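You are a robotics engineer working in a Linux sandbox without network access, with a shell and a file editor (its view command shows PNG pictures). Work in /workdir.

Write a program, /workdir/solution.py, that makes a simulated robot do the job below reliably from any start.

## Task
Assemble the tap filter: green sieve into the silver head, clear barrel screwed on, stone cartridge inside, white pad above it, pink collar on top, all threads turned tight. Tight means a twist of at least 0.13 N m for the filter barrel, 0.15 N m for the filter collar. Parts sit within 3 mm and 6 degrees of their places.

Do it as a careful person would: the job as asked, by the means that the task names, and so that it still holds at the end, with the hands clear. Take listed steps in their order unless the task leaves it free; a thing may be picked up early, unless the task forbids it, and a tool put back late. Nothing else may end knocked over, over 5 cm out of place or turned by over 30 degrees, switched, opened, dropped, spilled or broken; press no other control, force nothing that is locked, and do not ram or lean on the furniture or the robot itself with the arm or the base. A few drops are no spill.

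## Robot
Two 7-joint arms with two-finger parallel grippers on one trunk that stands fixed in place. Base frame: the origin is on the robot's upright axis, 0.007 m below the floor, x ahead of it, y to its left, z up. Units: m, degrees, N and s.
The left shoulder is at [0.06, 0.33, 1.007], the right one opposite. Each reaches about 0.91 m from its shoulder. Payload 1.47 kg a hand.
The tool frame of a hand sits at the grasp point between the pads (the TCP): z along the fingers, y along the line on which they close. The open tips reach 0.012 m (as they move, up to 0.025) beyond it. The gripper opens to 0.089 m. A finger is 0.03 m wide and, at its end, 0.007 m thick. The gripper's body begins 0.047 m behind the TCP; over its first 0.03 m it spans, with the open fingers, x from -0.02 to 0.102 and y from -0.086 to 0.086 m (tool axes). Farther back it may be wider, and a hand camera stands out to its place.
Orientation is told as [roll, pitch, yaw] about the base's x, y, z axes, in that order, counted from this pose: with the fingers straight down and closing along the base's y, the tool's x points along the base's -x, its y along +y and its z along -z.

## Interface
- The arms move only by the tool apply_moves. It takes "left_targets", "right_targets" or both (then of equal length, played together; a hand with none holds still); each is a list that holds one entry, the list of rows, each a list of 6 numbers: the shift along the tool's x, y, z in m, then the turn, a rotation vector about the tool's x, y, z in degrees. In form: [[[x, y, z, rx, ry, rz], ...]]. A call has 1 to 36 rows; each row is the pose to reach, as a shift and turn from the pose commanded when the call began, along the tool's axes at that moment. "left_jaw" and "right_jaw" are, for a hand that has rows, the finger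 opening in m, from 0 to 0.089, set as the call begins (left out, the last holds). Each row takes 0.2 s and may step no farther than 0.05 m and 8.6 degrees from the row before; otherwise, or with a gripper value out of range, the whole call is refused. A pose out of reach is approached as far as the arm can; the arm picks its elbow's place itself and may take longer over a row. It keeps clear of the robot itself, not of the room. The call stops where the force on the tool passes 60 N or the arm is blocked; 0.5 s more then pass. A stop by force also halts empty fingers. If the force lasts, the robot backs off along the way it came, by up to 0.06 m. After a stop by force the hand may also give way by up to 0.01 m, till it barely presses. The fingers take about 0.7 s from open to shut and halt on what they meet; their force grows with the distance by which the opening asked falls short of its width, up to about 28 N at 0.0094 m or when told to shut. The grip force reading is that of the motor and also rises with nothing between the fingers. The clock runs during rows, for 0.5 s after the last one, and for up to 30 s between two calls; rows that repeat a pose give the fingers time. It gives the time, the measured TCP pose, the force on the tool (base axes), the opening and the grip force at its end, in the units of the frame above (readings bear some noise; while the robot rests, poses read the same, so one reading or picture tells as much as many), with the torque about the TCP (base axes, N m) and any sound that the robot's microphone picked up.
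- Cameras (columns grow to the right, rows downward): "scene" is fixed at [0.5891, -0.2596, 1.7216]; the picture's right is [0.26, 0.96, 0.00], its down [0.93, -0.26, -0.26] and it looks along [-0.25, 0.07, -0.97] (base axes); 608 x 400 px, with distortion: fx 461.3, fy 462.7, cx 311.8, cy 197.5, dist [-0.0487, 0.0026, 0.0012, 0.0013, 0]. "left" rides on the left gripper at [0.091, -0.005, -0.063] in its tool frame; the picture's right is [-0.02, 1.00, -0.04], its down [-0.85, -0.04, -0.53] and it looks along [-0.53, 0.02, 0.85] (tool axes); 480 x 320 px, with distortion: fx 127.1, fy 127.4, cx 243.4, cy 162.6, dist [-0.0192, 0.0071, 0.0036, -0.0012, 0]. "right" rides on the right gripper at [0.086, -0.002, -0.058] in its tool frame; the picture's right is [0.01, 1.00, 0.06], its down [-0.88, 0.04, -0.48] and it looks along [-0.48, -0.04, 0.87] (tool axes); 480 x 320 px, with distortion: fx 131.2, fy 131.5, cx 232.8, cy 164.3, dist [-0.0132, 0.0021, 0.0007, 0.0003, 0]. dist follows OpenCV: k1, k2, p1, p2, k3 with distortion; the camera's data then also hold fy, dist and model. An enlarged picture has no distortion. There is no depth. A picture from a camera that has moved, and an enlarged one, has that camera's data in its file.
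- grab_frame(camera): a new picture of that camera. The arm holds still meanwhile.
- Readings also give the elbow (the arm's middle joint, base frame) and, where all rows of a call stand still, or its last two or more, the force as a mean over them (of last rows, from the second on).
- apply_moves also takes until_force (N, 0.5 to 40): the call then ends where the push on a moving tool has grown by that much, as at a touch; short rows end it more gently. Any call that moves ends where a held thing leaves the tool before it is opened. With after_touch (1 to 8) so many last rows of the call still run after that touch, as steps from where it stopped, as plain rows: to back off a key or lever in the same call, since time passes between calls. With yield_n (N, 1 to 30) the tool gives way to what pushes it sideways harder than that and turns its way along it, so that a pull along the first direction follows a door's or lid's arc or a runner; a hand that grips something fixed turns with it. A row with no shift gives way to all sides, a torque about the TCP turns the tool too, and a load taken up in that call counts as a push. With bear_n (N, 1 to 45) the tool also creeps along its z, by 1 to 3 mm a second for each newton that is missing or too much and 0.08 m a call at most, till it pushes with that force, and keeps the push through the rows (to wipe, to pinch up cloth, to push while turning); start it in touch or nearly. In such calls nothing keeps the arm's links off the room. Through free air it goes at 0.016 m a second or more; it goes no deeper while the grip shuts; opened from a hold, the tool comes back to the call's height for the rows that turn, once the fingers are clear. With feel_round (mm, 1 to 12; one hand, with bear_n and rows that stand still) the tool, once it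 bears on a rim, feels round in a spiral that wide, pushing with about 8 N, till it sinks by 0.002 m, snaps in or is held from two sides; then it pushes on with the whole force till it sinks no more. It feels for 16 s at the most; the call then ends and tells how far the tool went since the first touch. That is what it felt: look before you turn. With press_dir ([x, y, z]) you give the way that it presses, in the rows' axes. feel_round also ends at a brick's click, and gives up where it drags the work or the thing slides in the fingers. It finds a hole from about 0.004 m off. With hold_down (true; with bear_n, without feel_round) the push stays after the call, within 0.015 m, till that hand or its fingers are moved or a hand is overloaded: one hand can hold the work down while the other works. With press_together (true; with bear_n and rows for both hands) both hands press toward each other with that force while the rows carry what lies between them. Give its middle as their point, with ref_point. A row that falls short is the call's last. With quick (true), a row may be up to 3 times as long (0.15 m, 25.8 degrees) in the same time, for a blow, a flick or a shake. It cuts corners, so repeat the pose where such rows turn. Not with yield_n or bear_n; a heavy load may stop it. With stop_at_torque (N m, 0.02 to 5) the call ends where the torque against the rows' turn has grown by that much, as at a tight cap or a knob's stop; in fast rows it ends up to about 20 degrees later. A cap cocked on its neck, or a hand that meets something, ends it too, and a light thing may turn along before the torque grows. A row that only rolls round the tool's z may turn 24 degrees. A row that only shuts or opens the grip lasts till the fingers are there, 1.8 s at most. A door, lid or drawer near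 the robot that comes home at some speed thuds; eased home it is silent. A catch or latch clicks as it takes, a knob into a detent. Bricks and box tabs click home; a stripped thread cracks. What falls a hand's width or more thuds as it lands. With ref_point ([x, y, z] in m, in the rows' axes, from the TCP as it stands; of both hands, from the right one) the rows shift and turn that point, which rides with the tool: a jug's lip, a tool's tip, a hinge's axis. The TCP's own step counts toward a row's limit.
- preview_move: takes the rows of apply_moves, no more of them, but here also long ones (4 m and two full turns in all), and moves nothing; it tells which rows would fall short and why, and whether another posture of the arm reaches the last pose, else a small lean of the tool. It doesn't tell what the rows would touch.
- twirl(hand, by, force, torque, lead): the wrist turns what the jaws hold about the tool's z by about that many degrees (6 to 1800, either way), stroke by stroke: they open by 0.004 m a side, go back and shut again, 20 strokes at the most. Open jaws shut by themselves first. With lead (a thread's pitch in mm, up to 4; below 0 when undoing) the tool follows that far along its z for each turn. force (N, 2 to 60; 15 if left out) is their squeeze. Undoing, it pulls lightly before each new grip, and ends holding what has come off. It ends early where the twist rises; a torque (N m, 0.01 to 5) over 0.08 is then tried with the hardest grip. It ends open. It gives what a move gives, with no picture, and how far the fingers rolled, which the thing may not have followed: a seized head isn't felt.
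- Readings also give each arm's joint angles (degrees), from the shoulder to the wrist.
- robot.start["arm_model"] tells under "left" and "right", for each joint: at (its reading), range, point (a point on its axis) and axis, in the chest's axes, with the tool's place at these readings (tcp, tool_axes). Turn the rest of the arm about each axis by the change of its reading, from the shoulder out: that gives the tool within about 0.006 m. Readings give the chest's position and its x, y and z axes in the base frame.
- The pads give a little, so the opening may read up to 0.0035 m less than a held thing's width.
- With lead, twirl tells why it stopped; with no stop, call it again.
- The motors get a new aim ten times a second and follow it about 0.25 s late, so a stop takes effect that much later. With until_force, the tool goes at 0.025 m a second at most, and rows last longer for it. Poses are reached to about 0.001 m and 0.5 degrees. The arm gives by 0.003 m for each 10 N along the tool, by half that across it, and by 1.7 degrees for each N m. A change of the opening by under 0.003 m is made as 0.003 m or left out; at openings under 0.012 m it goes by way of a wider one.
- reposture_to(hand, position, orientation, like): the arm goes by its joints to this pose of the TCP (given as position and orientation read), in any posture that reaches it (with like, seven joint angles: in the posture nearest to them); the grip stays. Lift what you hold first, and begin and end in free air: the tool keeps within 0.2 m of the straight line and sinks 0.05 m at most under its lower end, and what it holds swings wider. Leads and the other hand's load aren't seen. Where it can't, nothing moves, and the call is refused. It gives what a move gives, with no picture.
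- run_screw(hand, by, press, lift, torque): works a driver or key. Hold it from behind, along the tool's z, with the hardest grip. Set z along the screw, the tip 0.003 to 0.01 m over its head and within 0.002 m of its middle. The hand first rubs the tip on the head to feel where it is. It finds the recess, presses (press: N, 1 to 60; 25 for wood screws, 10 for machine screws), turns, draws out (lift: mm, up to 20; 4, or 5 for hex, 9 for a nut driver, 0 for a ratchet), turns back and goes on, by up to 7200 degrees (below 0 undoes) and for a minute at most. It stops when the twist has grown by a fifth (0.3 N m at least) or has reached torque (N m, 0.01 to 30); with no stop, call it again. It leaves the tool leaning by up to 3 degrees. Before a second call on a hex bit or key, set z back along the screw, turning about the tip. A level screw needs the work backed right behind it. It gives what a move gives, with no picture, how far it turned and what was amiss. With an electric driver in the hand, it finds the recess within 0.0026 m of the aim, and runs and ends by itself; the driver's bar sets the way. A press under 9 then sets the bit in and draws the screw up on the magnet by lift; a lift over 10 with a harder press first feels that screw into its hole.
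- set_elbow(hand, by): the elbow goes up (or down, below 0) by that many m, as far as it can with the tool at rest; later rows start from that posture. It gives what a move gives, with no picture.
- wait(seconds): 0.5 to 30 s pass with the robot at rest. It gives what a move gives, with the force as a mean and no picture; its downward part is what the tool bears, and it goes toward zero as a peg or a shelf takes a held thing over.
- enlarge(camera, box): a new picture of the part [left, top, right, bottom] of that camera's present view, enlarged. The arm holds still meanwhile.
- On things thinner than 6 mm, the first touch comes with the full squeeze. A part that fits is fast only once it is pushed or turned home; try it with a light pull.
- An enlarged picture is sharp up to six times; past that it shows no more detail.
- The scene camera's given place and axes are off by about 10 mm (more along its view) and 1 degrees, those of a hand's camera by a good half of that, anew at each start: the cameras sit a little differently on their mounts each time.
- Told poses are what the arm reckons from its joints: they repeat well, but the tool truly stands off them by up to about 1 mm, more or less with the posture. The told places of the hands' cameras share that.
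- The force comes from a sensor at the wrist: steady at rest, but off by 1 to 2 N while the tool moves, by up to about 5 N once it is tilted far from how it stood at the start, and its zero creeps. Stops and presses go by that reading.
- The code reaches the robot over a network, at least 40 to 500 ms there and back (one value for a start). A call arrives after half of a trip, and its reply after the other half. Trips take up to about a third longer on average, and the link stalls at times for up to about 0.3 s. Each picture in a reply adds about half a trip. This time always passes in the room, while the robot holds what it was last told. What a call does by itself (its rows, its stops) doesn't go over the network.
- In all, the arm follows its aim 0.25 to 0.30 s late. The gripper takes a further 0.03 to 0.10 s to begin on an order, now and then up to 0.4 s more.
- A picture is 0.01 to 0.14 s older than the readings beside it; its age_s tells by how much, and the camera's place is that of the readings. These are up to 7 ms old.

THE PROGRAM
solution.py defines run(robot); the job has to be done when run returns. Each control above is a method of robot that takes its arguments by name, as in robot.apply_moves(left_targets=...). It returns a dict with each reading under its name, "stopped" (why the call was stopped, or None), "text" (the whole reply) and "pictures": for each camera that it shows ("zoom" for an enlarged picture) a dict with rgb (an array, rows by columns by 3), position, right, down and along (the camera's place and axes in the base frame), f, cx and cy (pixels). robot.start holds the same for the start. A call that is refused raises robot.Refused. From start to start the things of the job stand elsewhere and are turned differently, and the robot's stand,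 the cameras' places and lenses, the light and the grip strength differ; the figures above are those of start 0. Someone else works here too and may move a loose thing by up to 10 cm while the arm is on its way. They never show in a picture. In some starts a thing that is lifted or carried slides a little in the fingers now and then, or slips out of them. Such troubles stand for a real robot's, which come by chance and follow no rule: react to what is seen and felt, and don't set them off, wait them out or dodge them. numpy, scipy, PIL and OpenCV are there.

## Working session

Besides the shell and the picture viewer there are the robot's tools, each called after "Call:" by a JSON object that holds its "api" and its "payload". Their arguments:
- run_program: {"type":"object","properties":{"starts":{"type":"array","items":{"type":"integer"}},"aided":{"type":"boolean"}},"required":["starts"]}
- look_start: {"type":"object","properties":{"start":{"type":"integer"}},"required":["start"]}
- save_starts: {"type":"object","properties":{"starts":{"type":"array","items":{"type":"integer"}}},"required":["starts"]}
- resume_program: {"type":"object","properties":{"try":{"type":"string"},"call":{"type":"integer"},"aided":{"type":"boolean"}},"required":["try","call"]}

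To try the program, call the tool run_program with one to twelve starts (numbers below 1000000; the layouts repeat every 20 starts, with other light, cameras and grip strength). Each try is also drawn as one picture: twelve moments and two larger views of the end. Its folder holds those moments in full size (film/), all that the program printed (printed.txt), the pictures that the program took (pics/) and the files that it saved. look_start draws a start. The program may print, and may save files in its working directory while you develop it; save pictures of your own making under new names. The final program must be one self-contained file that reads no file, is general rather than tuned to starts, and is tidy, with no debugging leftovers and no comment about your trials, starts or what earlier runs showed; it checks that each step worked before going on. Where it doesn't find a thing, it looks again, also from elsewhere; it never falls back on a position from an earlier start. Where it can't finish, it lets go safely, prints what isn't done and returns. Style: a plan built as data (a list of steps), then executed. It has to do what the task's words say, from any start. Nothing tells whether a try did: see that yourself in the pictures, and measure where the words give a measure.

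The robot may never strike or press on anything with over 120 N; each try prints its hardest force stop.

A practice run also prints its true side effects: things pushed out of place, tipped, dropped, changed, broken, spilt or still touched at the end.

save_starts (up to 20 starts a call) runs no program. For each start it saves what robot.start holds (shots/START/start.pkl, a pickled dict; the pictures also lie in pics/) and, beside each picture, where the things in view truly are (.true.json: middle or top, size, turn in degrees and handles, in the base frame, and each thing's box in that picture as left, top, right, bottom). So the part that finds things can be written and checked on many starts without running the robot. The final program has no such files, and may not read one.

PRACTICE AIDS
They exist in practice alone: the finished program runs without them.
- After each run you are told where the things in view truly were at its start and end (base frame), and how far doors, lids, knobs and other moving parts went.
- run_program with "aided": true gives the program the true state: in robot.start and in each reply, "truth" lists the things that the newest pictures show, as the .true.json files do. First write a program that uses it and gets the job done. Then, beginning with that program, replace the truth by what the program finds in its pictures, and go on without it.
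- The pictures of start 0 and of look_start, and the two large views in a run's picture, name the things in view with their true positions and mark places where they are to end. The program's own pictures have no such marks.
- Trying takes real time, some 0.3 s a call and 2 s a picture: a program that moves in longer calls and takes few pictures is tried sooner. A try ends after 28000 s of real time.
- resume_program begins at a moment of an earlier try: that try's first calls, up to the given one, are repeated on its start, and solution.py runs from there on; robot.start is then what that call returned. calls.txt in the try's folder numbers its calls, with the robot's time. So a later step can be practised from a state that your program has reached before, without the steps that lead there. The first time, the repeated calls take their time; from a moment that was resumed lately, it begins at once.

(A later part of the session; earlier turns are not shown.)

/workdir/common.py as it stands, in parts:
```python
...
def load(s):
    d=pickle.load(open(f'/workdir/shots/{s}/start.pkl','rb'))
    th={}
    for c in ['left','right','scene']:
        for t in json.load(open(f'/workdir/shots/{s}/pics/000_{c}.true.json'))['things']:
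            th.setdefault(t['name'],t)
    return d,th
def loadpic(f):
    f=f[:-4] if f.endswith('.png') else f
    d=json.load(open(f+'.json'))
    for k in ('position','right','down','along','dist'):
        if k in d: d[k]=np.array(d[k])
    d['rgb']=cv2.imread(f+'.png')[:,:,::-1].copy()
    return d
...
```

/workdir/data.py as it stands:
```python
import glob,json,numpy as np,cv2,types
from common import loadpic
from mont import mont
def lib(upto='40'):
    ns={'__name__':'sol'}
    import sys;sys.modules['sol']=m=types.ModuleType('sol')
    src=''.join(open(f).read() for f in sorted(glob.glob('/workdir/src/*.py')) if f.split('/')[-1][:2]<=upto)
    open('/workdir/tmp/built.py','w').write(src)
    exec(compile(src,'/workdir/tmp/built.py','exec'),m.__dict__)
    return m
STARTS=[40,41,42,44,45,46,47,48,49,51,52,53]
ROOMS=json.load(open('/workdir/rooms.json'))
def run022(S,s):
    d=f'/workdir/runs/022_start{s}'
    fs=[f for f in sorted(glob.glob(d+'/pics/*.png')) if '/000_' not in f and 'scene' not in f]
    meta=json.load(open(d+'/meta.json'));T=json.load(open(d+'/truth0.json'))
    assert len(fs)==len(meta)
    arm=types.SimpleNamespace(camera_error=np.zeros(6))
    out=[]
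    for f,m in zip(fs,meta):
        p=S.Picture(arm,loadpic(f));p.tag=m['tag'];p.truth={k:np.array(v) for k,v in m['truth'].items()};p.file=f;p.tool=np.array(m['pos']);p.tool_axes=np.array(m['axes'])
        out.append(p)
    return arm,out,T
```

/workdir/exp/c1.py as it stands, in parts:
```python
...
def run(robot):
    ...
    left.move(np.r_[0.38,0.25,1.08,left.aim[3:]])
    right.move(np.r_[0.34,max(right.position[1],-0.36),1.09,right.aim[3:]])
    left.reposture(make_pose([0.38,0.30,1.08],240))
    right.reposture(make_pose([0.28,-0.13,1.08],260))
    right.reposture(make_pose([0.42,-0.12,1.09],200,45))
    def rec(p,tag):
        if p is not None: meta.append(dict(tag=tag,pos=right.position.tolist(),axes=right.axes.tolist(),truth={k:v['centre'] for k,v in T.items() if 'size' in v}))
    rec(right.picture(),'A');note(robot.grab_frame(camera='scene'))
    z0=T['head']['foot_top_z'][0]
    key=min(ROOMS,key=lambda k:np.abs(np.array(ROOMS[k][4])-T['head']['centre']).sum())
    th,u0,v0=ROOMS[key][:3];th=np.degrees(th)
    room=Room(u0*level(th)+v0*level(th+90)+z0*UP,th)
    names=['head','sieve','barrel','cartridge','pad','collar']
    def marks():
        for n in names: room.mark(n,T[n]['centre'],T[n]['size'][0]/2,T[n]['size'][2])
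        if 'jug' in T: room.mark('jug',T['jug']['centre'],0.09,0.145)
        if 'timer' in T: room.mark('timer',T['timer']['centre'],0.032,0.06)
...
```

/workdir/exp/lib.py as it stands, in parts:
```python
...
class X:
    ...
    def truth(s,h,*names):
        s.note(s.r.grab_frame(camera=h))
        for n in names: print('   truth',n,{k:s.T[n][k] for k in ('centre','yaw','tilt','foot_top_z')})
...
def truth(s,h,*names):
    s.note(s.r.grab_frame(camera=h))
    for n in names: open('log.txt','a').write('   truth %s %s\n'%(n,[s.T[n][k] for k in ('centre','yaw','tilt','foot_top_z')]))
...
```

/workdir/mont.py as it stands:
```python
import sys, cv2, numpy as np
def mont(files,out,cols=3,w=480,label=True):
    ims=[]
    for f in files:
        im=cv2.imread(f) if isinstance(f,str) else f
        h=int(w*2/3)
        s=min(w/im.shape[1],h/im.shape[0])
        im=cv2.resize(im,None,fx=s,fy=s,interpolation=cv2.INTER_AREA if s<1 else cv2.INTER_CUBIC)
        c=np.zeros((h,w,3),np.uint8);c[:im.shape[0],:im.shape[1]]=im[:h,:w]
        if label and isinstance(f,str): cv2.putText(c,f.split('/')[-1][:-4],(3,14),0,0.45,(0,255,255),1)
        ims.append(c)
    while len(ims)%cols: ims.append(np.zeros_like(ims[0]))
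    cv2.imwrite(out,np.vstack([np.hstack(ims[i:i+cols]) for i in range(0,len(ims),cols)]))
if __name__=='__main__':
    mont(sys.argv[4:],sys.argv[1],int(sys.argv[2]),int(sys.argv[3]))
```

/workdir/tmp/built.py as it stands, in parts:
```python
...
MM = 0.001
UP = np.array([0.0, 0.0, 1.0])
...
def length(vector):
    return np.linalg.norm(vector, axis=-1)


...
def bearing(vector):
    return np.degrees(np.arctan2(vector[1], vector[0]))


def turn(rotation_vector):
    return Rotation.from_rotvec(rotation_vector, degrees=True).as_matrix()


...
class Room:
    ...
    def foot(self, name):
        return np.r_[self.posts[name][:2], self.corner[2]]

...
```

View /workdir/tmp/m.png

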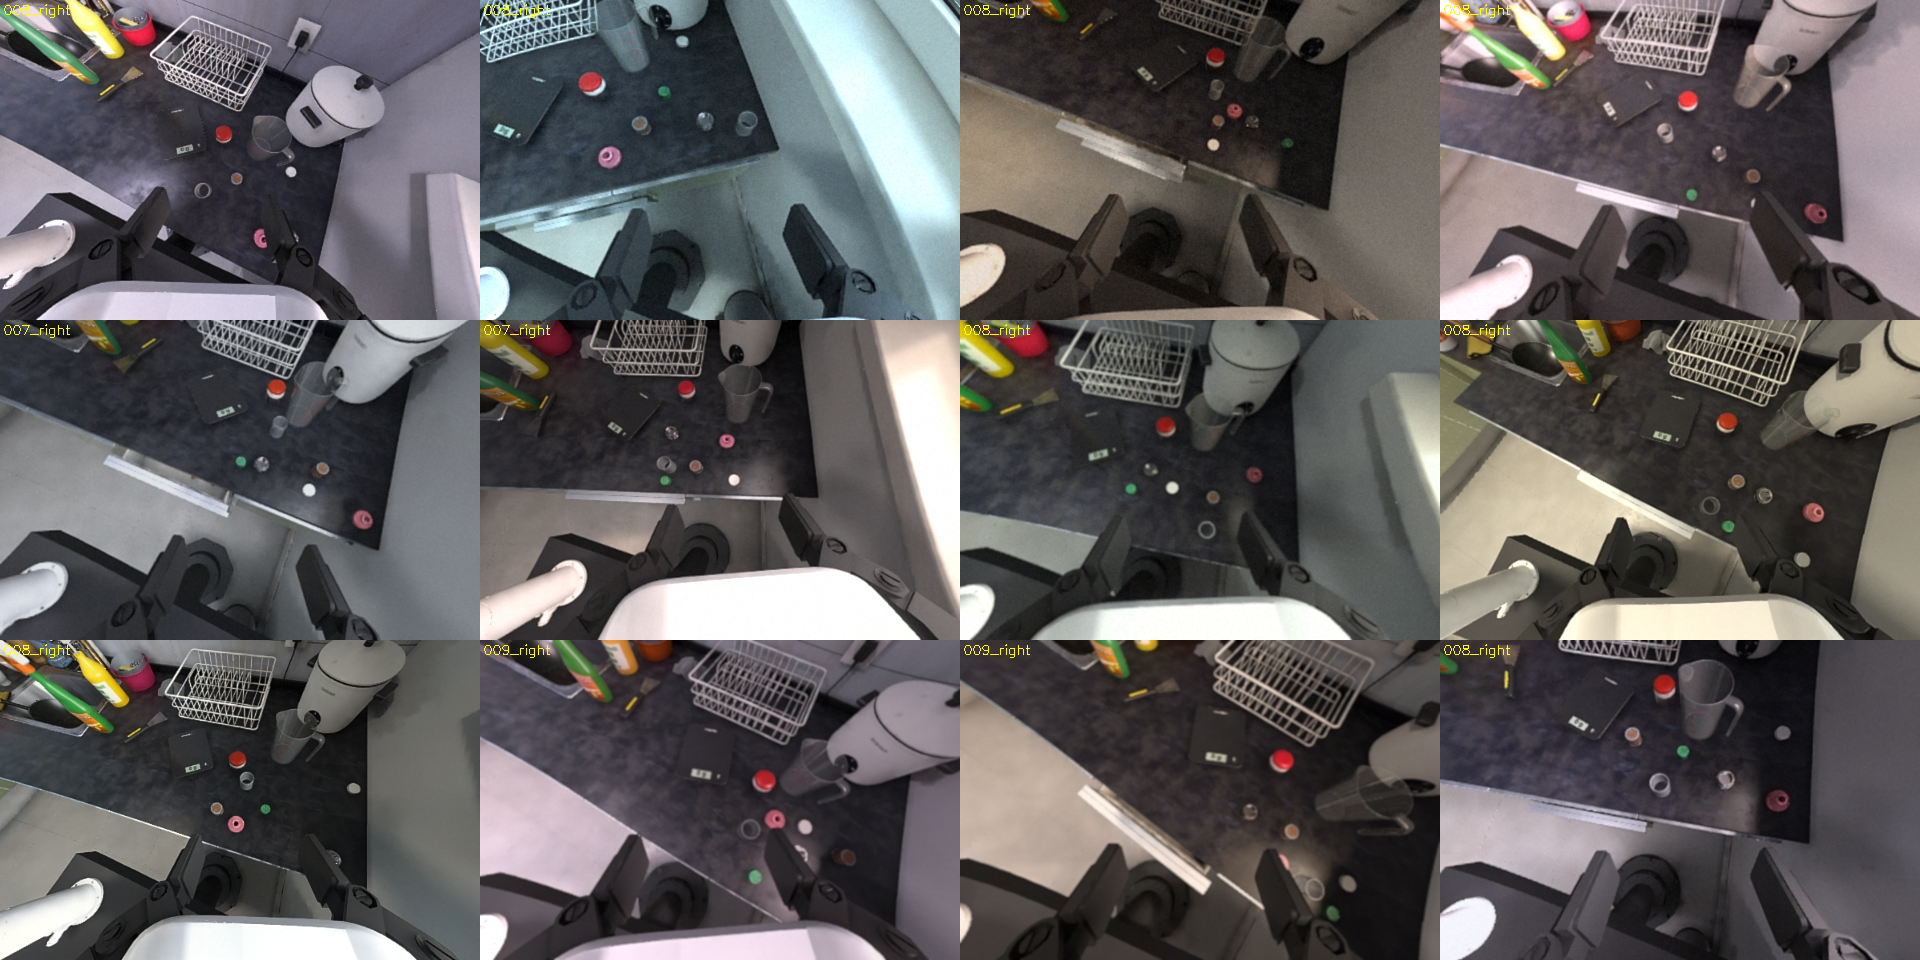

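View /workdir/tmp/m2.png

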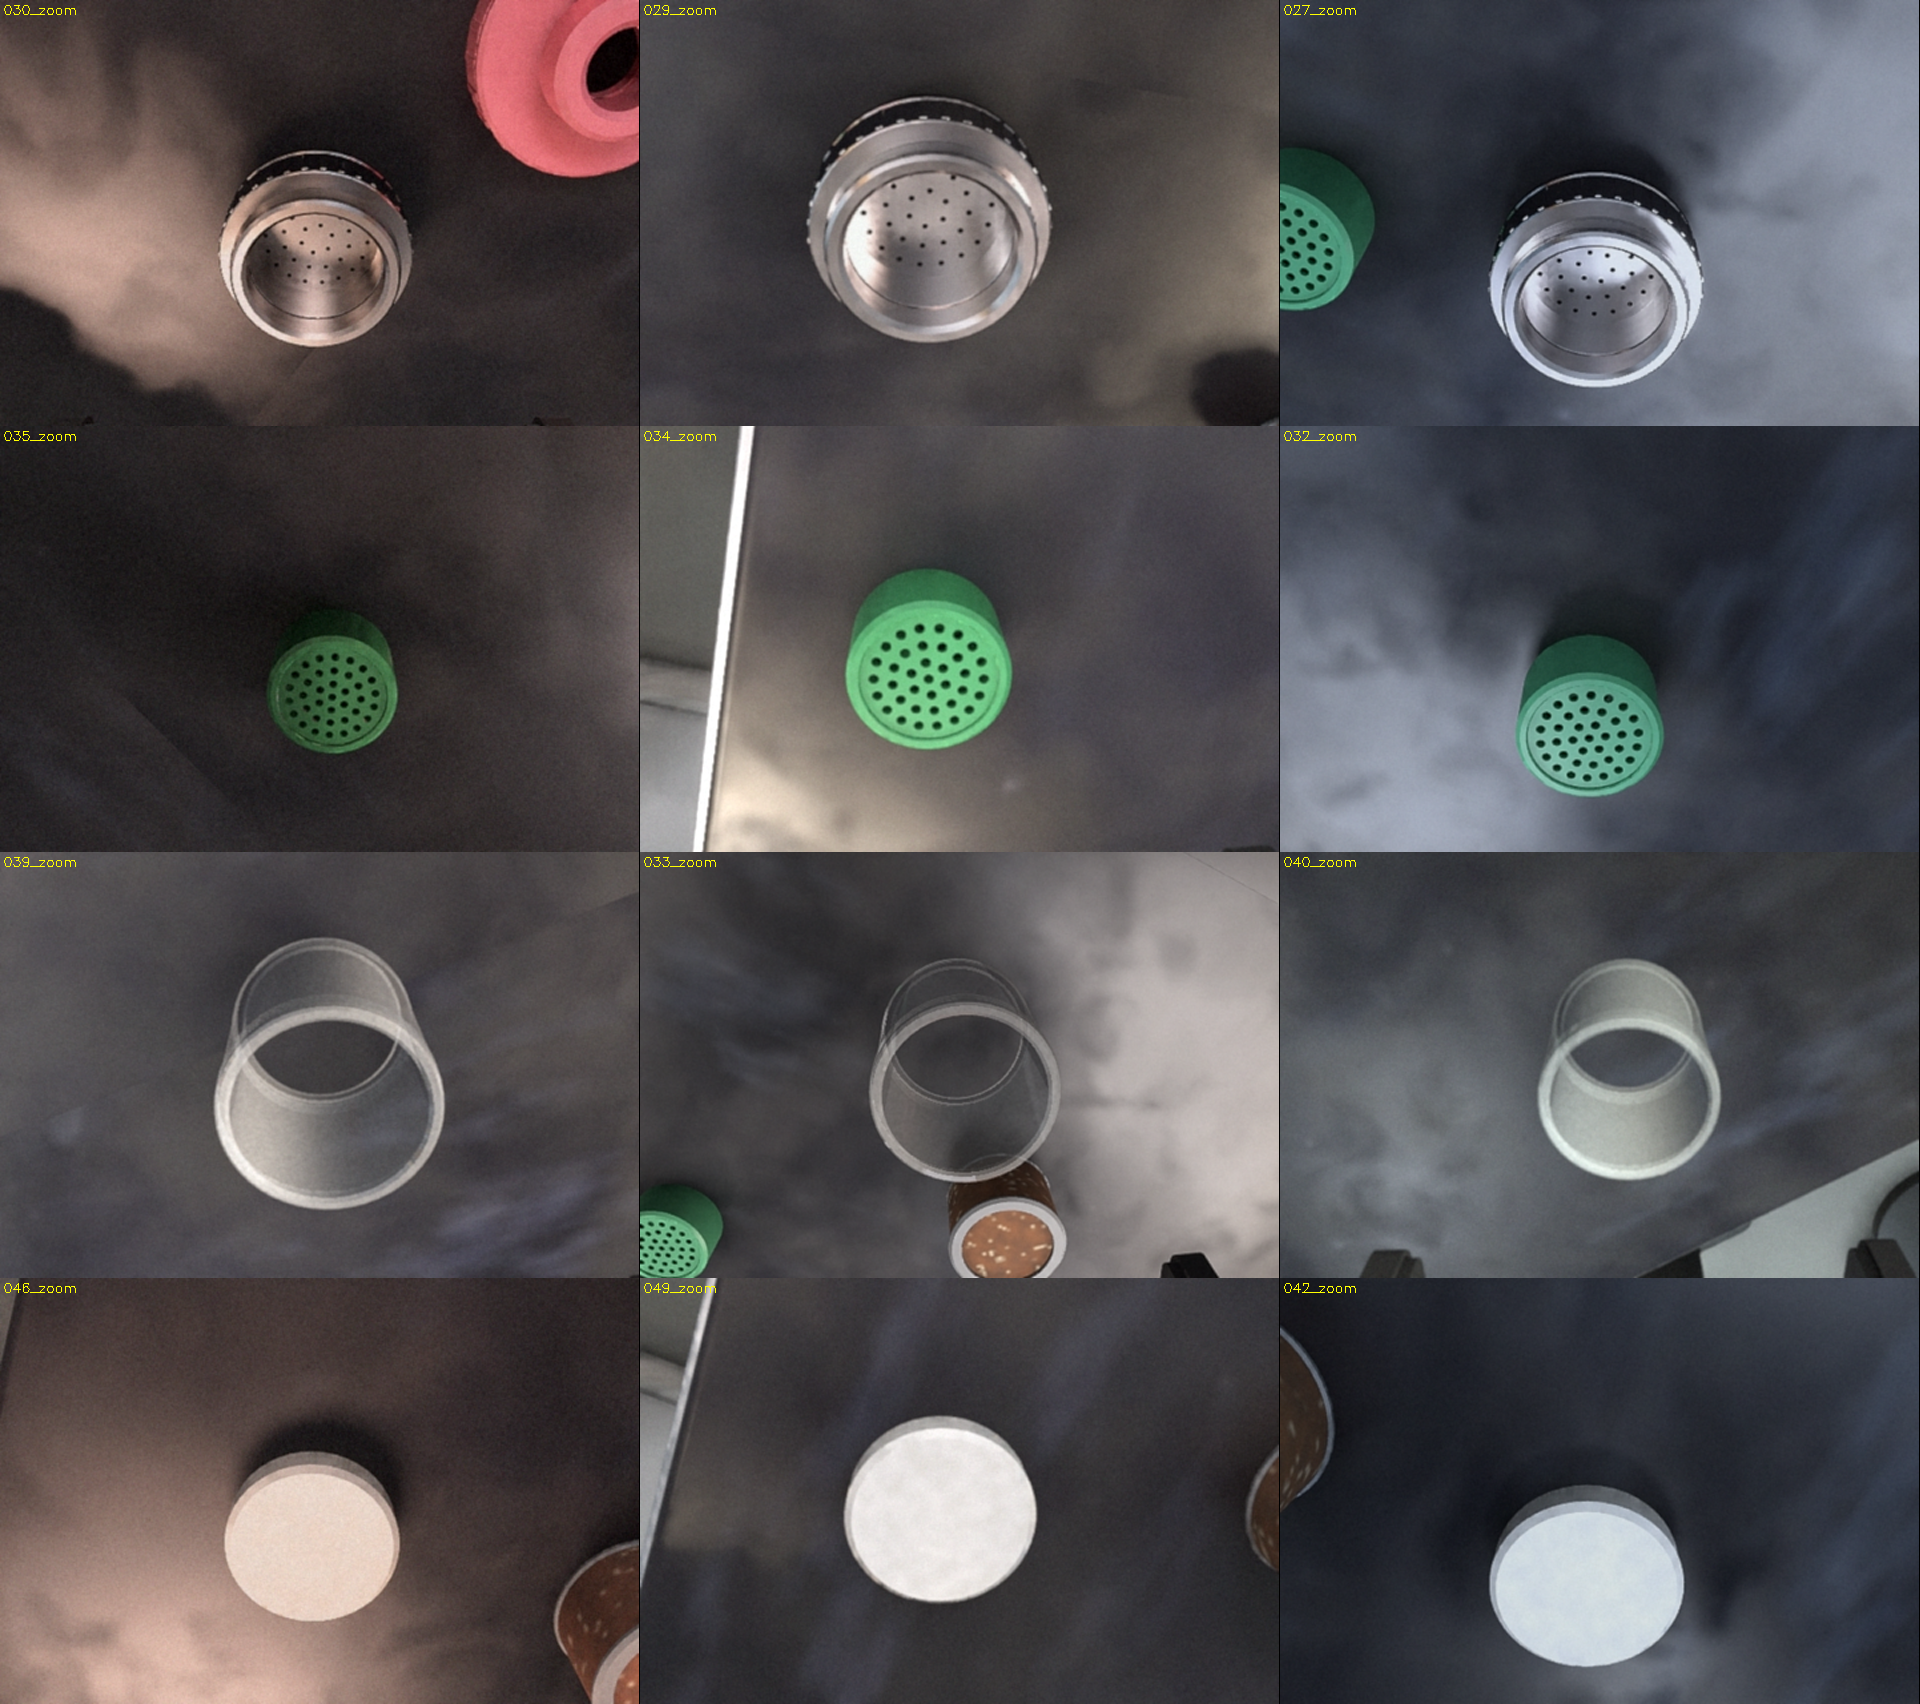

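```bash
cd /workdir && cat > src/20_vision.py <<'EOF'
# ---------------------------------------------------------------- seeing

WHOLE, NEAR, FAR, WIDE_NEAR = (-180, 180), (-75, 75), (110, 250), (-125, 125)


@dataclass(frozen=True)
class Shape:
    """A round thing at its usual size, in mm.

    Its rings are the edges that show: (radius, height, the arc seen from the camera).
    """
    name: str
    width: float
    height: float
    rings: tuple


HEAD = Shape("head", 47.7, 25.0, ((19.8, 25.0, WHOLE), (17.8, 25.0, WHOLE), (23.0, 17.0, WIDE_NEAR), (23.0, 0.5, NEAR)))
SIEVE = Shape("sieve", 31.65, 20.3, ((15.8, 20.0, WHOLE), (15.8, 0.0, NEAR)))
BARREL = Shape("barrel", 46.0, 53.9, ((23.0, 53.9, WHOLE), (20.5, 53.0, WHOLE), (23.0, 0.0, NEAR), (20.5, 0.5, FAR)))
CARTRIDGE = Shape("cartridge", 39.7, 33.3, ((19.8, 33.0, WHOLE), (15.5, 33.3, WHOLE), (19.8, 0.0, NEAR)))
PAD = Shape("pad", 39.5, 10.9, ((19.3, 10.5, WHOLE), (19.5, 0.5, NEAR)))
COLLAR = Shape("collar", 53.1, 26.0, ((26.0, 14.0, WHOLE), (13.0, 26.0, WHOLE), (8.0, 26.0, WHOLE), (26.3, 0.0, NEAR)))
PARTS = (COLLAR, SIEVE, CARTRIDGE, PAD, HEAD, BARREL)


class Picture:
    """A picture from a hand's camera, placed by what is known of that camera's error."""

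    def __init__(self, arm, data):
        self.arm, self.data, self.rgb = arm, data, data["rgb"]
        self.told_axes = np.column_stack([data[k] for k in ("right", "down", "along")])
        self.fields = {}

    @property
    def eye(self):
        return self.data["position"] + self.told_axes @ self.arm.camera_error[:3]

    @property
    def axes(self):
        return self.told_axes @ turn(self.arm.camera_error[3:])

    def project(self, points):
        seen = (points - self.eye) @ self.axes
        x, y = (seen[..., i] / np.maximum(seen[..., 2], 1e-3) for i in (0, 1))
        if "dist" in self.data:
            k1, k2, p1, p2, _ = self.data["dist"]
            r2 = x * x + y * y
            gain = 1 + k1 * r2 + k2 * r2 * r2
            x, y = (x * gain + 2 * p1 * x * y + p2 * (r2 + 2 * x * x),
                    y * gain + 2 * p2 * x * y + p1 * (r2 + 2 * y * y))
        f = self.data["f"]
        return np.stack([self.data["cx"] + f * x, self.data["cy"] + self.data.get("fy", f) * y], axis=-1)

    def pixel_size(self, point):
        return (point - self.eye) @ self.axes[:, 2] / self.data["f"]

    def edges(self, spread):
        """The edges' strength against their surroundings, as vectors at twice their angle."""
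        if spread not in self.fields:
            image = cv2.GaussianBlur(np.sqrt(self.rgb.astype(np.float32) + 8), (0, 0), 0.8)
            dx, dy = cv2.Sobel(image, -1, 1, 0) / 8, cv2.Sobel(image, -1, 0, 1) / 8
            field = np.dstack([(dx * dx - dy * dy).mean(axis=2), (2 * dx * dy).mean(axis=2)])
            strength = np.sqrt(length(field)) + 1e-6
            around = np.sqrt(cv2.GaussianBlur(strength ** 2, (0, 0), 6)) + 0.08
            self.fields[spread] = cv2.GaussianBlur(field / (strength * around)[..., None], (0, 0), spread)
        return self.fields[spread]

    def match(self, rings, fits, spread, count):
        """How well the rings lie on edges, for each fit [x, y, z, scale, lean x, lean y] of their foot."""
        pixels = self.project(ring_points(rings, fits, self.eye, count + 2)).clip(-1e4, 1e4).astype(np.float32)
        tx, ty = np.moveaxis(pixels[:, :, 2:] - pixels[:, :, :-2], -1, 0).reshape(2, len(fits), -1)
        field = cv2.remap(self.edges(spread), pixels[:, :, 1:-1].reshape(len(fits), -1, 2), None, cv2.INTER_LINEAR)
        across = (field[..., 0] * (ty * ty - tx * tx) - field[..., 1] * 2 * tx * ty) / (tx * tx + ty * ty + 1e-9)
        weights = np.repeat([end - start for _, _, (start, end) in rings], count)
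        return across @ weights / weights.sum()

    def refine(self, rings, fit, free, spreads=(2.0, 0.6)):
        """Climbs to the best fit nearby. Of its numbers, those listed in free may change."""
        pixel = self.pixel_size(fit[:3])
        radius = max(ring[0] for ring in rings) * MM
        units = np.diag([pixel, pixel, pixel, pixel / radius, *[np.degrees(pixel / radius)] * 2])[list(free)]
        moves = np.array(list(itertools.product((0, -1, 1), repeat=len(free)))) @ units
        for spread in spreads:
            step = spread
            for _ in range(40):
                scores = self.match(rings, fit + step * moves, spread, 48)
                fit = fit + step * moves[scores.argmax()]
                if scores.argmax() == 0:
                    step /= 2
                    if step < spread / 10:
                        break
        return fit, scores.max()


def ring_points(rings, fits, eye, count):
    """Points on the seen arcs, as an array of fits by rings by count by 3."""
    radius, height = (np.array([ring[i] for ring in rings])[:, None] * MM for i in (0, 1))
    angles = np.radians([np.linspace(*ring[2], count) for ring in rings])
    local = np.stack([radius * np.cos(angles), radius * np.sin(angles), height + 0 * angles], axis=-1)
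    facing = np.outer(bearing((eye - fits[:, :3]).T), UP)
    frames = turn(np.c_[fits[:, 4:], np.zeros(len(fits))]) @ turn(facing) * fits[:, 3, None, None]
    return fits[:, None, None, :3] + local @ frames.transpose(0, 2, 1)[:, None]


EOF
cat > v1.py <<'EOF'
from data import *
import pickle,time
S=lib();SH={s.name:s for s in S.PARTS}
fits={}
t=time.time()
for s in STARTS:
    arm,P,T=run022(S,s);z0=T['head']['foot_top_z'][0];sc=T['barrel']['size'][2]/0.0539
    for p in P:
        if p.tag in SH:
            sh=SH[p.tag];c=p.truth[p.tag]
            g=np.arange(-.02,.0201,.001)
            F=np.array([[c[0]+a,c[1]+b,z0,sc*k,0,0] for a in g for b in g for k in(.94,1,1.06)])
            m=p.match(sh.rings,F,2.5,24)
            f,q=p.refine(sh.rings,F[m.argmax()],(0,1,3))
            fits[p.file]=(s,p.tag,f,q,sc,c)
print(time.time()-t)
pickle.dump(fits,open('tmp/fits.pkl','wb'))
for n in SH:
    print(n,np.sort([v[3] for v in fits.values() if v[1]==n]).round(2))
# (r,h) maps
import matplotlib;matplotlib.use('Agg');import matplotlib.pyplot as plt
fig,ax=plt.subplots(3,6,figsize=(20,13))
for j,n in enumerate(SH):
    R=np.arange(5,29,.2);H=np.arange(-3,SH[n].height+4,.4)
    for i,arc in enumerate((S.WHOLE,S.NEAR,S.FAR)):
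        M=0
        for f,v in fits.items():
            if v[1]!=n: continue
            p=S.Picture(arm,loadpic(f));A=np.zeros((len(H),len(R)))
            for a,r in enumerate(R):
                F=np.tile(v[2],(len(H),1));F[:,2]+=H*.001*v[2][3]
                A[:,a]=p.match(((r,0,arc),),F,0.3,32)
            M=M+A/sum(v[1]==n for v in fits.values())
        ax[i,j].imshow(M,origin='lower',extent=(R[0]-.1,R[-1]+.1,H[0]-.2,H[-1]+.2),aspect='auto');ax[i,j].set_title(f'{n} {arc}')
        from scipy.ndimage import maximum_filter
        pk=np.argwhere((M==maximum_filter(M,5))&(M>0.55));pk=sorted(pk,key=lambda k:-M[tuple(k)])[:7]
        print(n,arc,' '.join('(%.1f,%.1f:%.2f)'%(R[b],H[a],M[a,b]) for a,b in pk))
plt.tight_layout();plt.savefig('tmp/m.png',dpi=80)
EOF
python3 -c "import matplotlib" && python3 v1.py
```

```text
Traceback (most recent call last):
  File "<string>", line 1, in <module>
    import matplotlib
ModuleNotFoundError: No module named 'matplotlib'
```

```bash
cd /workdir && python3 - <<'EOF'
s=open('v1.py').read()
s=s.replace("import matplotlib;matplotlib.use('Agg');import matplotlib.pyplot as plt\nfig,ax=plt.subplots(3,6,figsize=(20,13))","ims={}")
s=s.replace("ax[i,j].imshow(M,origin='lower',extent=(R[0]-.1,R[-1]+.1,H[0]-.2,H[-1]+.2),aspect='auto');ax[i,j].set_title(f'{n} {arc}')","ims[i,j]=cv2.applyColorMap(cv2.resize((np.clip(M[::-1]/1.8,0,1)*255).astype(np.uint8),(240,260)),cv2.COLORMAP_VIRIDIS)")
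s=s.replace("plt.tight_layout();plt.savefig('tmp/m.png',dpi=80)","cv2.imwrite('tmp/m.png',np.vstack([np.hstack([ims[i,j] for j in range(6)]) for i in range(3)]))")
open('v1.py','w').write(s)
EOF
time python3 v1.py
```

```text
7.928252220153809
collar [0.95 0.98 0.98 0.99 1.04 1.04 1.1  1.12 1.12 1.12 1.13 1.15 1.17]
sieve [0.84 1.06 1.11 1.17 1.19 1.2  1.37 1.39 1.39 1.4  1.42 1.45 1.46 1.49
 1.49 1.5  1.51 1.61]
cartridge [1.26 1.34 1.37 1.4  1.4  1.41 1.44 1.45 1.48 1.48 1.49 1.53 1.53 1.54
 1.55 1.55 1.58 1.59 1.59 1.71]
pad [1.16 1.27 1.33 1.35 1.38 1.4  1.41 1.42 1.49 1.5  1.51 1.53 1.54 1.56]
head [0.44 0.69 0.72 0.72 0.72 0.73 0.74 0.77 0.8  0.8  0.8  0.81 0.83 0.85
 0.85 0.89 0.9  0.91 0.95 1.01 1.02 1.09]
barrel [0.91 0.93 1.1  1.2  1.2  1.2  1.22 1.23 1.25 1.25 1.25 1.26 1.27 1.29
 1.31 1.33 1.34 1.36]
collar (-180, 180) (7.8,25.8:1.79) (26.2,14.2:1.57) (8.8,28.2:0.89) (12.6,27.0:0.78) (13.6,24.6:0.77) (5.2,18.6:0.76) (26.8,5.8:0.64)
collar (-75, 75) (7.6,25.0:1.91) (26.4,15.4:1.21) (26.4,4.2:1.16) (26.4,12.2:1.03) (13.8,25.4:1.00) (12.4,26.6:0.71) (13.8,15.8:0.64)
collar (110, 250) (26.4,13.8:1.98) (7.8,25.8:1.81) (7.6,12.2:1.35) (9.2,27.4:0.85) (12.6,27.0:0.80)
sieve (-180, 180) (16.0,19.8:1.56) (15.0,21.4:0.93) (16.0,2.2:0.75)
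sieve (-75, 75) (16.0,20.2:1.64) (15.8,1.4:1.50) (15.0,21.4:0.56)
sieve (110, 250) (15.4,20.6:1.55) (16.0,19.8:1.54) (14.0,19.8:0.60)
cartridge (-180, 180) (15.6,33.4:1.82) (20.0,32.6:1.69) (19.0,34.2:1.06) (18.6,27.8:0.80) (20.0,2.6:0.80) (16.8,37.0:0.58)
cartridge (-75, 75) (15.6,33.8:1.84) (20.0,32.6:1.79) (20.0,2.6:1.66) (19.0,3.4:1.11) (18.8,33.4:0.72)
cartridge (110, 250) (15.4,33.8:1.93) (19.6,33.0:1.61) (24.2,18.6:0.64)
pad (-180, 180) (19.4,10.2:1.81) (18.2,12.6:0.98) (19.6,3.0:0.79)
pad (-75, 75) (19.4,2.6:1.48) (19.6,11.0:1.47)
pad (110, 250) (19.2,10.6:2.07)
head (-180, 180) (19.8,25.0:1.26) (18.2,27.4:0.94) (23.8,16.6:0.90) (16.8,23.8:0.82) (17.8,25.0:0.75) (16.6,17.0:0.71) (15.8,19.4:0.64)
head (-75, 75) (19.8,25.0:1.03) (17.8,26.6:0.84) (17.6,24.2:0.82) (24.0,15.8:0.82) (16.8,24.2:0.79) (22.8,0.2:0.79) (23.6,3.4:0.76)
head (110, 250) (19.8,25.0:1.78) (19.0,26.2:1.75) (16.6,24.2:0.89) (16.6,17.0:0.80) (23.8,16.6:0.74) (17.8,25.0:0.74)
barrel (-180, 180) (23.4,53.0:1.53) (20.4,53.0:1.31) (21.4,56.2:1.08) (23.0,0.6:0.99) (22.4,-3.0:0.99) (21.0,0.6:0.80) (24.2,6.6:0.75)
barrel (-75, 75) (20.4,53.0:1.62) (23.6,3.0:1.54) (23.6,54.2:1.07) (23.6,47.0:0.83) (23.8,14.6:0.80) (21.2,1.8:0.71) (21.4,6.2:0.64)
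barrel (110, 250) (23.0,53.8:1.93) (20.0,2.6:1.35) (20.2,53.4:0.95) (22.2,2.6:0.95) (22.8,1.0:0.94) (22.8,47.0:0.68)
real	0m22.121s
user	0m26.366s
sys	0m0.383s
```

View /workdir/tmp/m.png

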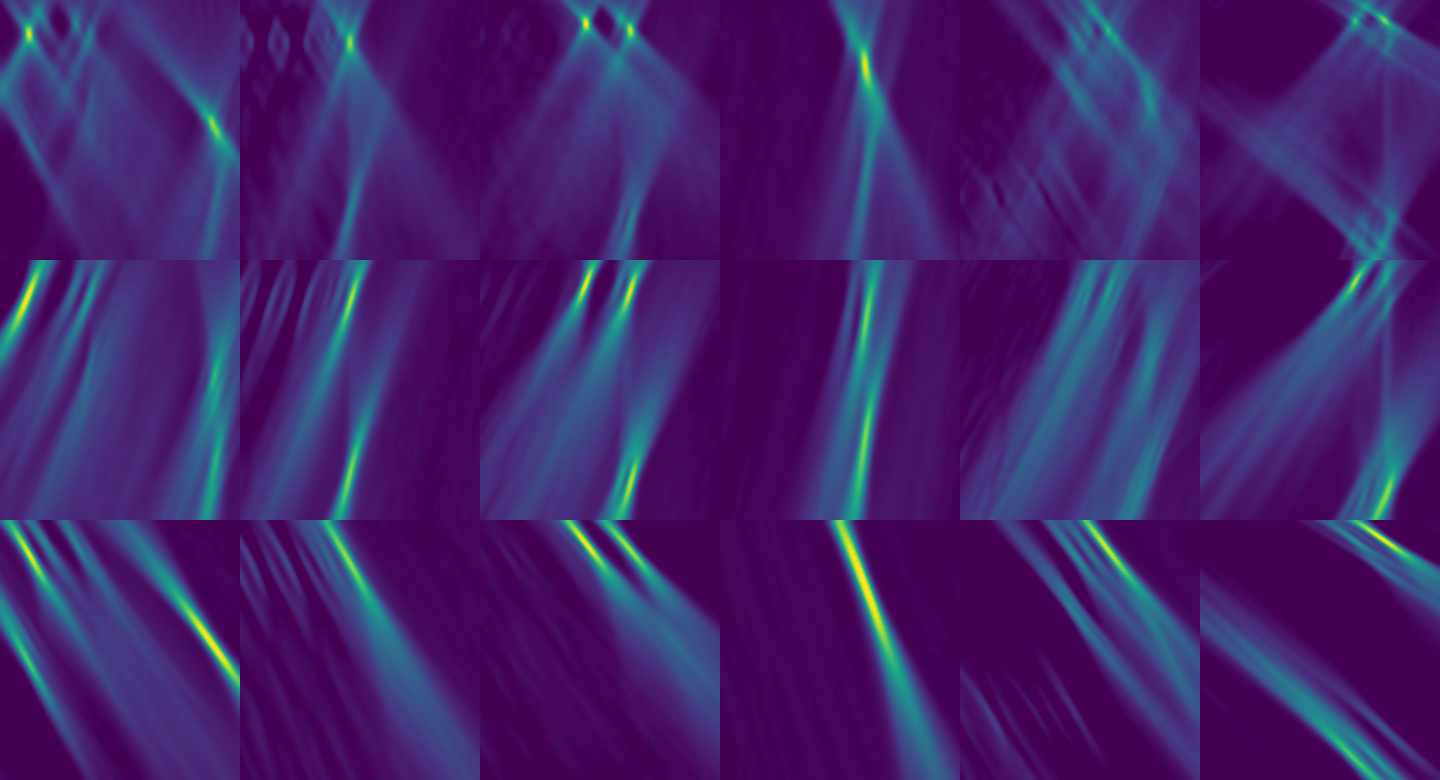

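```bash
cd /workdir && cat > v2.py <<'EOF'
from data import *
import pickle,time
from scipy.optimize import least_squares,minimize
S=lib();W,N,F_,WN=S.WHOLE,S.NEAR,S.FAR,S.WIDE_NEAR
R={'collar':[[7.8,25.8,W],[26.2,14.2,W],[13.3,25.6,W],[25.8,0.5,N]],
'sieve':[[16,19.8,W],[15.6,0.3,N]],
'cartridge':[[20,32.6,W],[15.6,33.4,W],[19.6,0.5,N]],
'pad':[[19.4,10.2,W],[19.1,0.8,N]],
'head':[[19.8,25,W],[23.8,16.6,WN],[16.8,23.8,W],[16.6,17,F_],[22.8,.2,N]],
'barrel':[[23.4,53,W],[20.4,53,W],[23,.6,N],[20.4,1.6,F_]]}
fits=pickle.load(open('tmp/fits.pkl','rb'))
D={s:run022(S,s) for s in STARTS}
print(D[41][1][-1].truth)
def feat(p,f,h):
    c=f[:3]+[0,0,h*f[3]];d=(c-p.eye)@p.axes
    return d/f[3]
for it in range(4):
    res={n:[] for n in R};items={n:[] for n in R};errs={}
    for s,(arm,P,T) in D.items():
        z0=np.mean([T[n]['centre'][2]-T[n]['size'][2]/2 for n in R]);sc=np.mean([T[x.name]['size'][0]/x.width*1000 for x in S.PARTS]);obs=[]
        for p in P:
            if p.tag in R:
                if it==0: f0=fits[p.file][2]
                else: f0=np.r_[p.truth[p.tag][:2],z0,sc,0,0]
                f,q=p.refine(R[p.tag],f0,(0,1,3),(3,1.5,.6));h=R[p.tag][0][1]*.001
                obs.append((p,feat(p,f,h)*sc,np.r_[p.truth[p.tag][:2],z0+h*sc],q))
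        def r(x):
            arm.camera_error=x*[.005,.005,.005,.6,.6,.6]
            out=[]
            for p,d,c,q in obs:
                e=p.eye+p.axes@d-c;ray=p.axes@d/np.linalg.norm(d)
                out.append((e-ray*(e@ray)*.6)/.0003)
            return np.r_[np.ravel(out),x]
        x=least_squares(r,np.zeros(6),loss='soft_l1').x;r(x);errs[s]=(arm.camera_error,z0,sc)
        for p,d,c,q in obs:
            ray=p.axes@d;hit=p.eye+ray*(c[2]-p.eye[2])/ray[2];e=(hit-c)@p.tool_axes
            res[p.tag].append([e[0]*1e3,e[1]*1e3,(p.eye+ray-c)[2]*1e3,q])
            items[p.tag].append((p,np.r_[c[:2],z0,sc,0,0],e,ray))
    for n in R:
        A=np.array(res[n]);print(it,n,'median',np.median(A,0).round(2),'sd',A.std(0).round(2),'minq',A[:,3].min().round(2)) if it in(0,3) else 0
        # per picture fit, with the mean bias removed
        Fs=[]
        for (p,f,e,ray) in items[n]:
            g,_=p.refine(R[n],f,(0,1,2),(3,1.5,.6));Fs.append(g)
        b=np.median([(g-f)[:3]@p.tool_axes for g,(p,f,_,_) in zip(Fs,items[n])],0)
        for g,(p,*_) in zip(Fs,items[n]): g[:3]-=p.tool_axes@(b*[1,0,1])
        for ring in R[n]:
            def c(v): return -np.mean([p.match(((v[0],v[1],ring[2]),),g[None],.6,48)[0] for g,(p,*_) in zip(Fs,items[n])])+0.01*(v[1]-ring[1])**2*(ring[2]!=W)*5
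            v=minimize(c,ring[:2],method='Nelder-Mead',options=dict(initial_simplex=np.array(ring[:2])+[[0,0],[.2,0],[0,.4]],xatol=.02,fatol=.001)).x
            ring[:2]=[round(float(a),2) for a in v]
for n in R: print(n,R[n])
for s in errs: print(s,(errs[s][0]*[1e3,1e3,1e3,1,1,1]).round(2),round(errs[s][2],3))
pickle.dump(errs,open('tmp/errs.pkl','wb'))
EOF
time python3 v2.py
```

```text
{'head': array([ 0.634, -0.083,  0.77 ]), 'sieve': array([0.699, 0.114, 0.768]), 'cartridge': array([0.578, 0.128, 0.774]), 'pad': array([0.909, 0.144, 0.763]), 'barrel': array([ 0.672, -0.137,  0.785]), 'collar': array([0.471, 0.173, 0.771]), 'timer': array([0.639, 0.298, 0.775]), 'jug': array([0.8  , 0.254, 0.83 ]), 'scale': array([0.526, 0.492, 0.767])}
0 collar median [0.16 0.1  4.05 1.3 ] sd [0.58 0.46 0.88 0.08] minq 1.15
0 sieve median [ 0.23  0.13 -1.96  1.52] sd [0.53 0.61 1.61 0.24] minq 0.82
0 cartridge median [-0.3   0.11 -1.    1.59] sd [0.53 0.49 0.63 0.11] minq 1.41
0 pad median [-0.06  0.09  1.25  1.71] sd [0.48 0.46 0.49 0.09] minq 1.47
0 head median [-0.13 -0.11 -0.82  1.02] sd [0.83 0.56 2.23 0.14] minq 0.43
0 barrel median [-0.31  0.03  1.98  1.36] sd [0.36 0.23 0.71 0.13] minq 0.96
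3 collar median [-0.07  0.02  0.16  1.39] sd [0.46 0.41 0.36 0.09] minq 1.2
3 sieve median [0.04 0.11 0.08 1.51] sd [0.59 0.59 2.09 0.25] minq 0.81
3 cartridge median [-0.06  0.04  0.05  1.58] sd [0.51 0.48 0.32 0.09] minq 1.43
3 pad median [-0.01  0.11  0.09  1.73] sd [0.45 0.47 0.45 0.08] minq 1.53
3 head median [-0.02 -0.11 -0.02  1.06] sd [0.52 0.55 0.61 0.13] minq 0.49
3 barrel median [-0.08 -0.01  0.04  1.31] sd [0.34 0.25 0.2  0.11] minq 1.0
collar [[8.04, 25.18, (-180, 180)], [27.26, 12.87, (-180, 180)], [12.85, 26.49, (-180, 180)], [27.34, 1.62, (-75, 75)]]
sieve [[15.77, 19.55, (-180, 180)], [15.69, 1.23, (-75, 75)]]
cartridge [[19.72, 33.08, (-180, 180)], [15.32, 34.18, (-180, 180)], [19.52, 2.22, (-75, 75)]]
pad [[19.57, 10.39, (-180, 180)], [19.4, 1.96, (-75, 75)]]
head [[19.97, 24.57, (-180, 180)], [23.65, 16.59, (-125, 125)], [16.4, 24.38, (-180, 180)], [16.31, 17.47, (110, 250)], [22.53, 0.65, (-75, 75)]]
barrel [[23.64, 53.65, (-180, 180)], [20.67, 53.43, (-180, 180)], [23.5, 1.19, (-75, 75)], [20.66, 1.98, (110, 250)]]
40 [ 3.65 -7.41 -3.46 -0.53 -0.13  0.1 ] 1.002
41 [-3.12  4.86 -1.35  0.03 -0.06 -0.25] 1.006
42 [-0.77 -1.98  1.43  0.87  0.06 -0.43] 0.92
44 [ 3.6  -0.47 10.64 -0.15 -0.85  0.15] 0.955
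45 [ -1.82 -11.78   0.8    0.07   0.13   0.09] 0.989
46 [-2.41  3.83 -8.11 -0.15  0.26  0.1 ] 0.982
47 [ -4.42   1.58 -11.23  -0.09   0.16  -0.32] 0.893
48 [ 0.34  0.37 -2.76  0.38 -0.46  0.14] 1.04
49 [ 2.47  0.32 -7.98  0.37 -2.1  -0.05] 1.013
51 [-1.1   5.36 -9.1   0.12  0.24 -1.27] 1.04
52 [ 0.72 -3.68 -1.61  0.    0.25 -0.02] 0.958
53 [ 1.15 -2.34  6.39 -0.15 -0.21 -0.1 ] 1.037
real	0m16.099s
user	0m15.708s
sys	0m0.469s
```

```bash
cd /workdir && python3 - <<'EOF'
import re
s=open('src/20_vision.py').read()
a=s.index('HEAD = Shape');b=s.index('PARTS = (')
s=s[:a]+'''HEAD = Shape("head", 47.7, 25.0, ((19.97, 24.6, WHOLE), (23.65, 16.6, WIDE_NEAR), (16.4, 24.4, WHOLE),
                                  (16.3, 17.5, FAR), (22.5, 0.6, NEAR)))
SIEVE = Shape("sieve", 31.65, 20.3, ((15.77, 19.6, WHOLE), (15.7, 1.2, NEAR)))
BARREL = Shape("barrel", 46.0, 53.9, ((23.64, 53.6, WHOLE), (20.67, 53.4, WHOLE), (23.5, 1.2, NEAR), (20.66, 2.0, FAR)))
CARTRIDGE = Shape("cartridge", 39.7, 33.3, ((19.72, 33.1, WHOLE), (15.32, 34.2, WHOLE), (19.5, 2.2, NEAR)))
PAD = Shape("pad", 39.5, 10.9, ((19.57, 10.4, WHOLE), (19.4, 2.0, NEAR)))
COLLAR = Shape("collar", 53.1, 26.0, ((27.26, 12.9, WHOLE), (8.04, 25.2, WHOLE), (12.85, 26.5, WHOLE), (27.3, 1.6, NEAR)))
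'''+s[b:]
open('src/20_vision.py','w').write(s)
open('data.py','a').write('''
def draw(S,p,items,crop=True,z=2):
    im=cv2.resize(p.rgb[:,:,::-1].copy(),None,fx=z,fy=z,interpolation=cv2.INTER_CUBIC)
    for rings,f,txt in items:
        px=p.project(S.ring_points(rings,np.array(f,float)[None],p.eye,24)).reshape(-1,2)
        for x,y in px: cv2.circle(im,(int((x+.5)*z),int((y+.5)*z)),1,(0,255,255),-1)
        cv2.putText(im,txt,(int(px[:,0].min()*z),int(px[:,1].max()*z)+18),0,0.6,(0,255,255),2)
    return im
''')
EOF
cat > v3.py <<'EOF'
from data import *
import pickle
S=lib();SH={s.name:s for s in S.PARTS};errs=pickle.load(open('tmp/errs.pkl','rb'));ims=[]
for s in STARTS:
    arm,P,T=run022(S,s);arm.camera_error,z0,sc=errs[s]
    for p in P:
        if p.tag in('sieve','head','barrel'):
            f0=np.r_[p.truth[p.tag][:2],z0,sc,0,0];f,q=p.refine(SH[p.tag].rings,f0,(0,1,2),(3,1.5,.6))
            if abs(f[2]-z0)>.0015 or q<{'head':.8,'sieve':1.1,'barrel':1.1}[p.tag]: ims.append(draw(S,p,[(SH[p.tag].rings,f,'%d %.1f q%.2f'%(s,(f[2]-z0)*1e3,q))]))
print(len(ims));mont(ims[:6],'tmp/m.png',3,640)
EOF
python3 v3.py
```

```text
5
```

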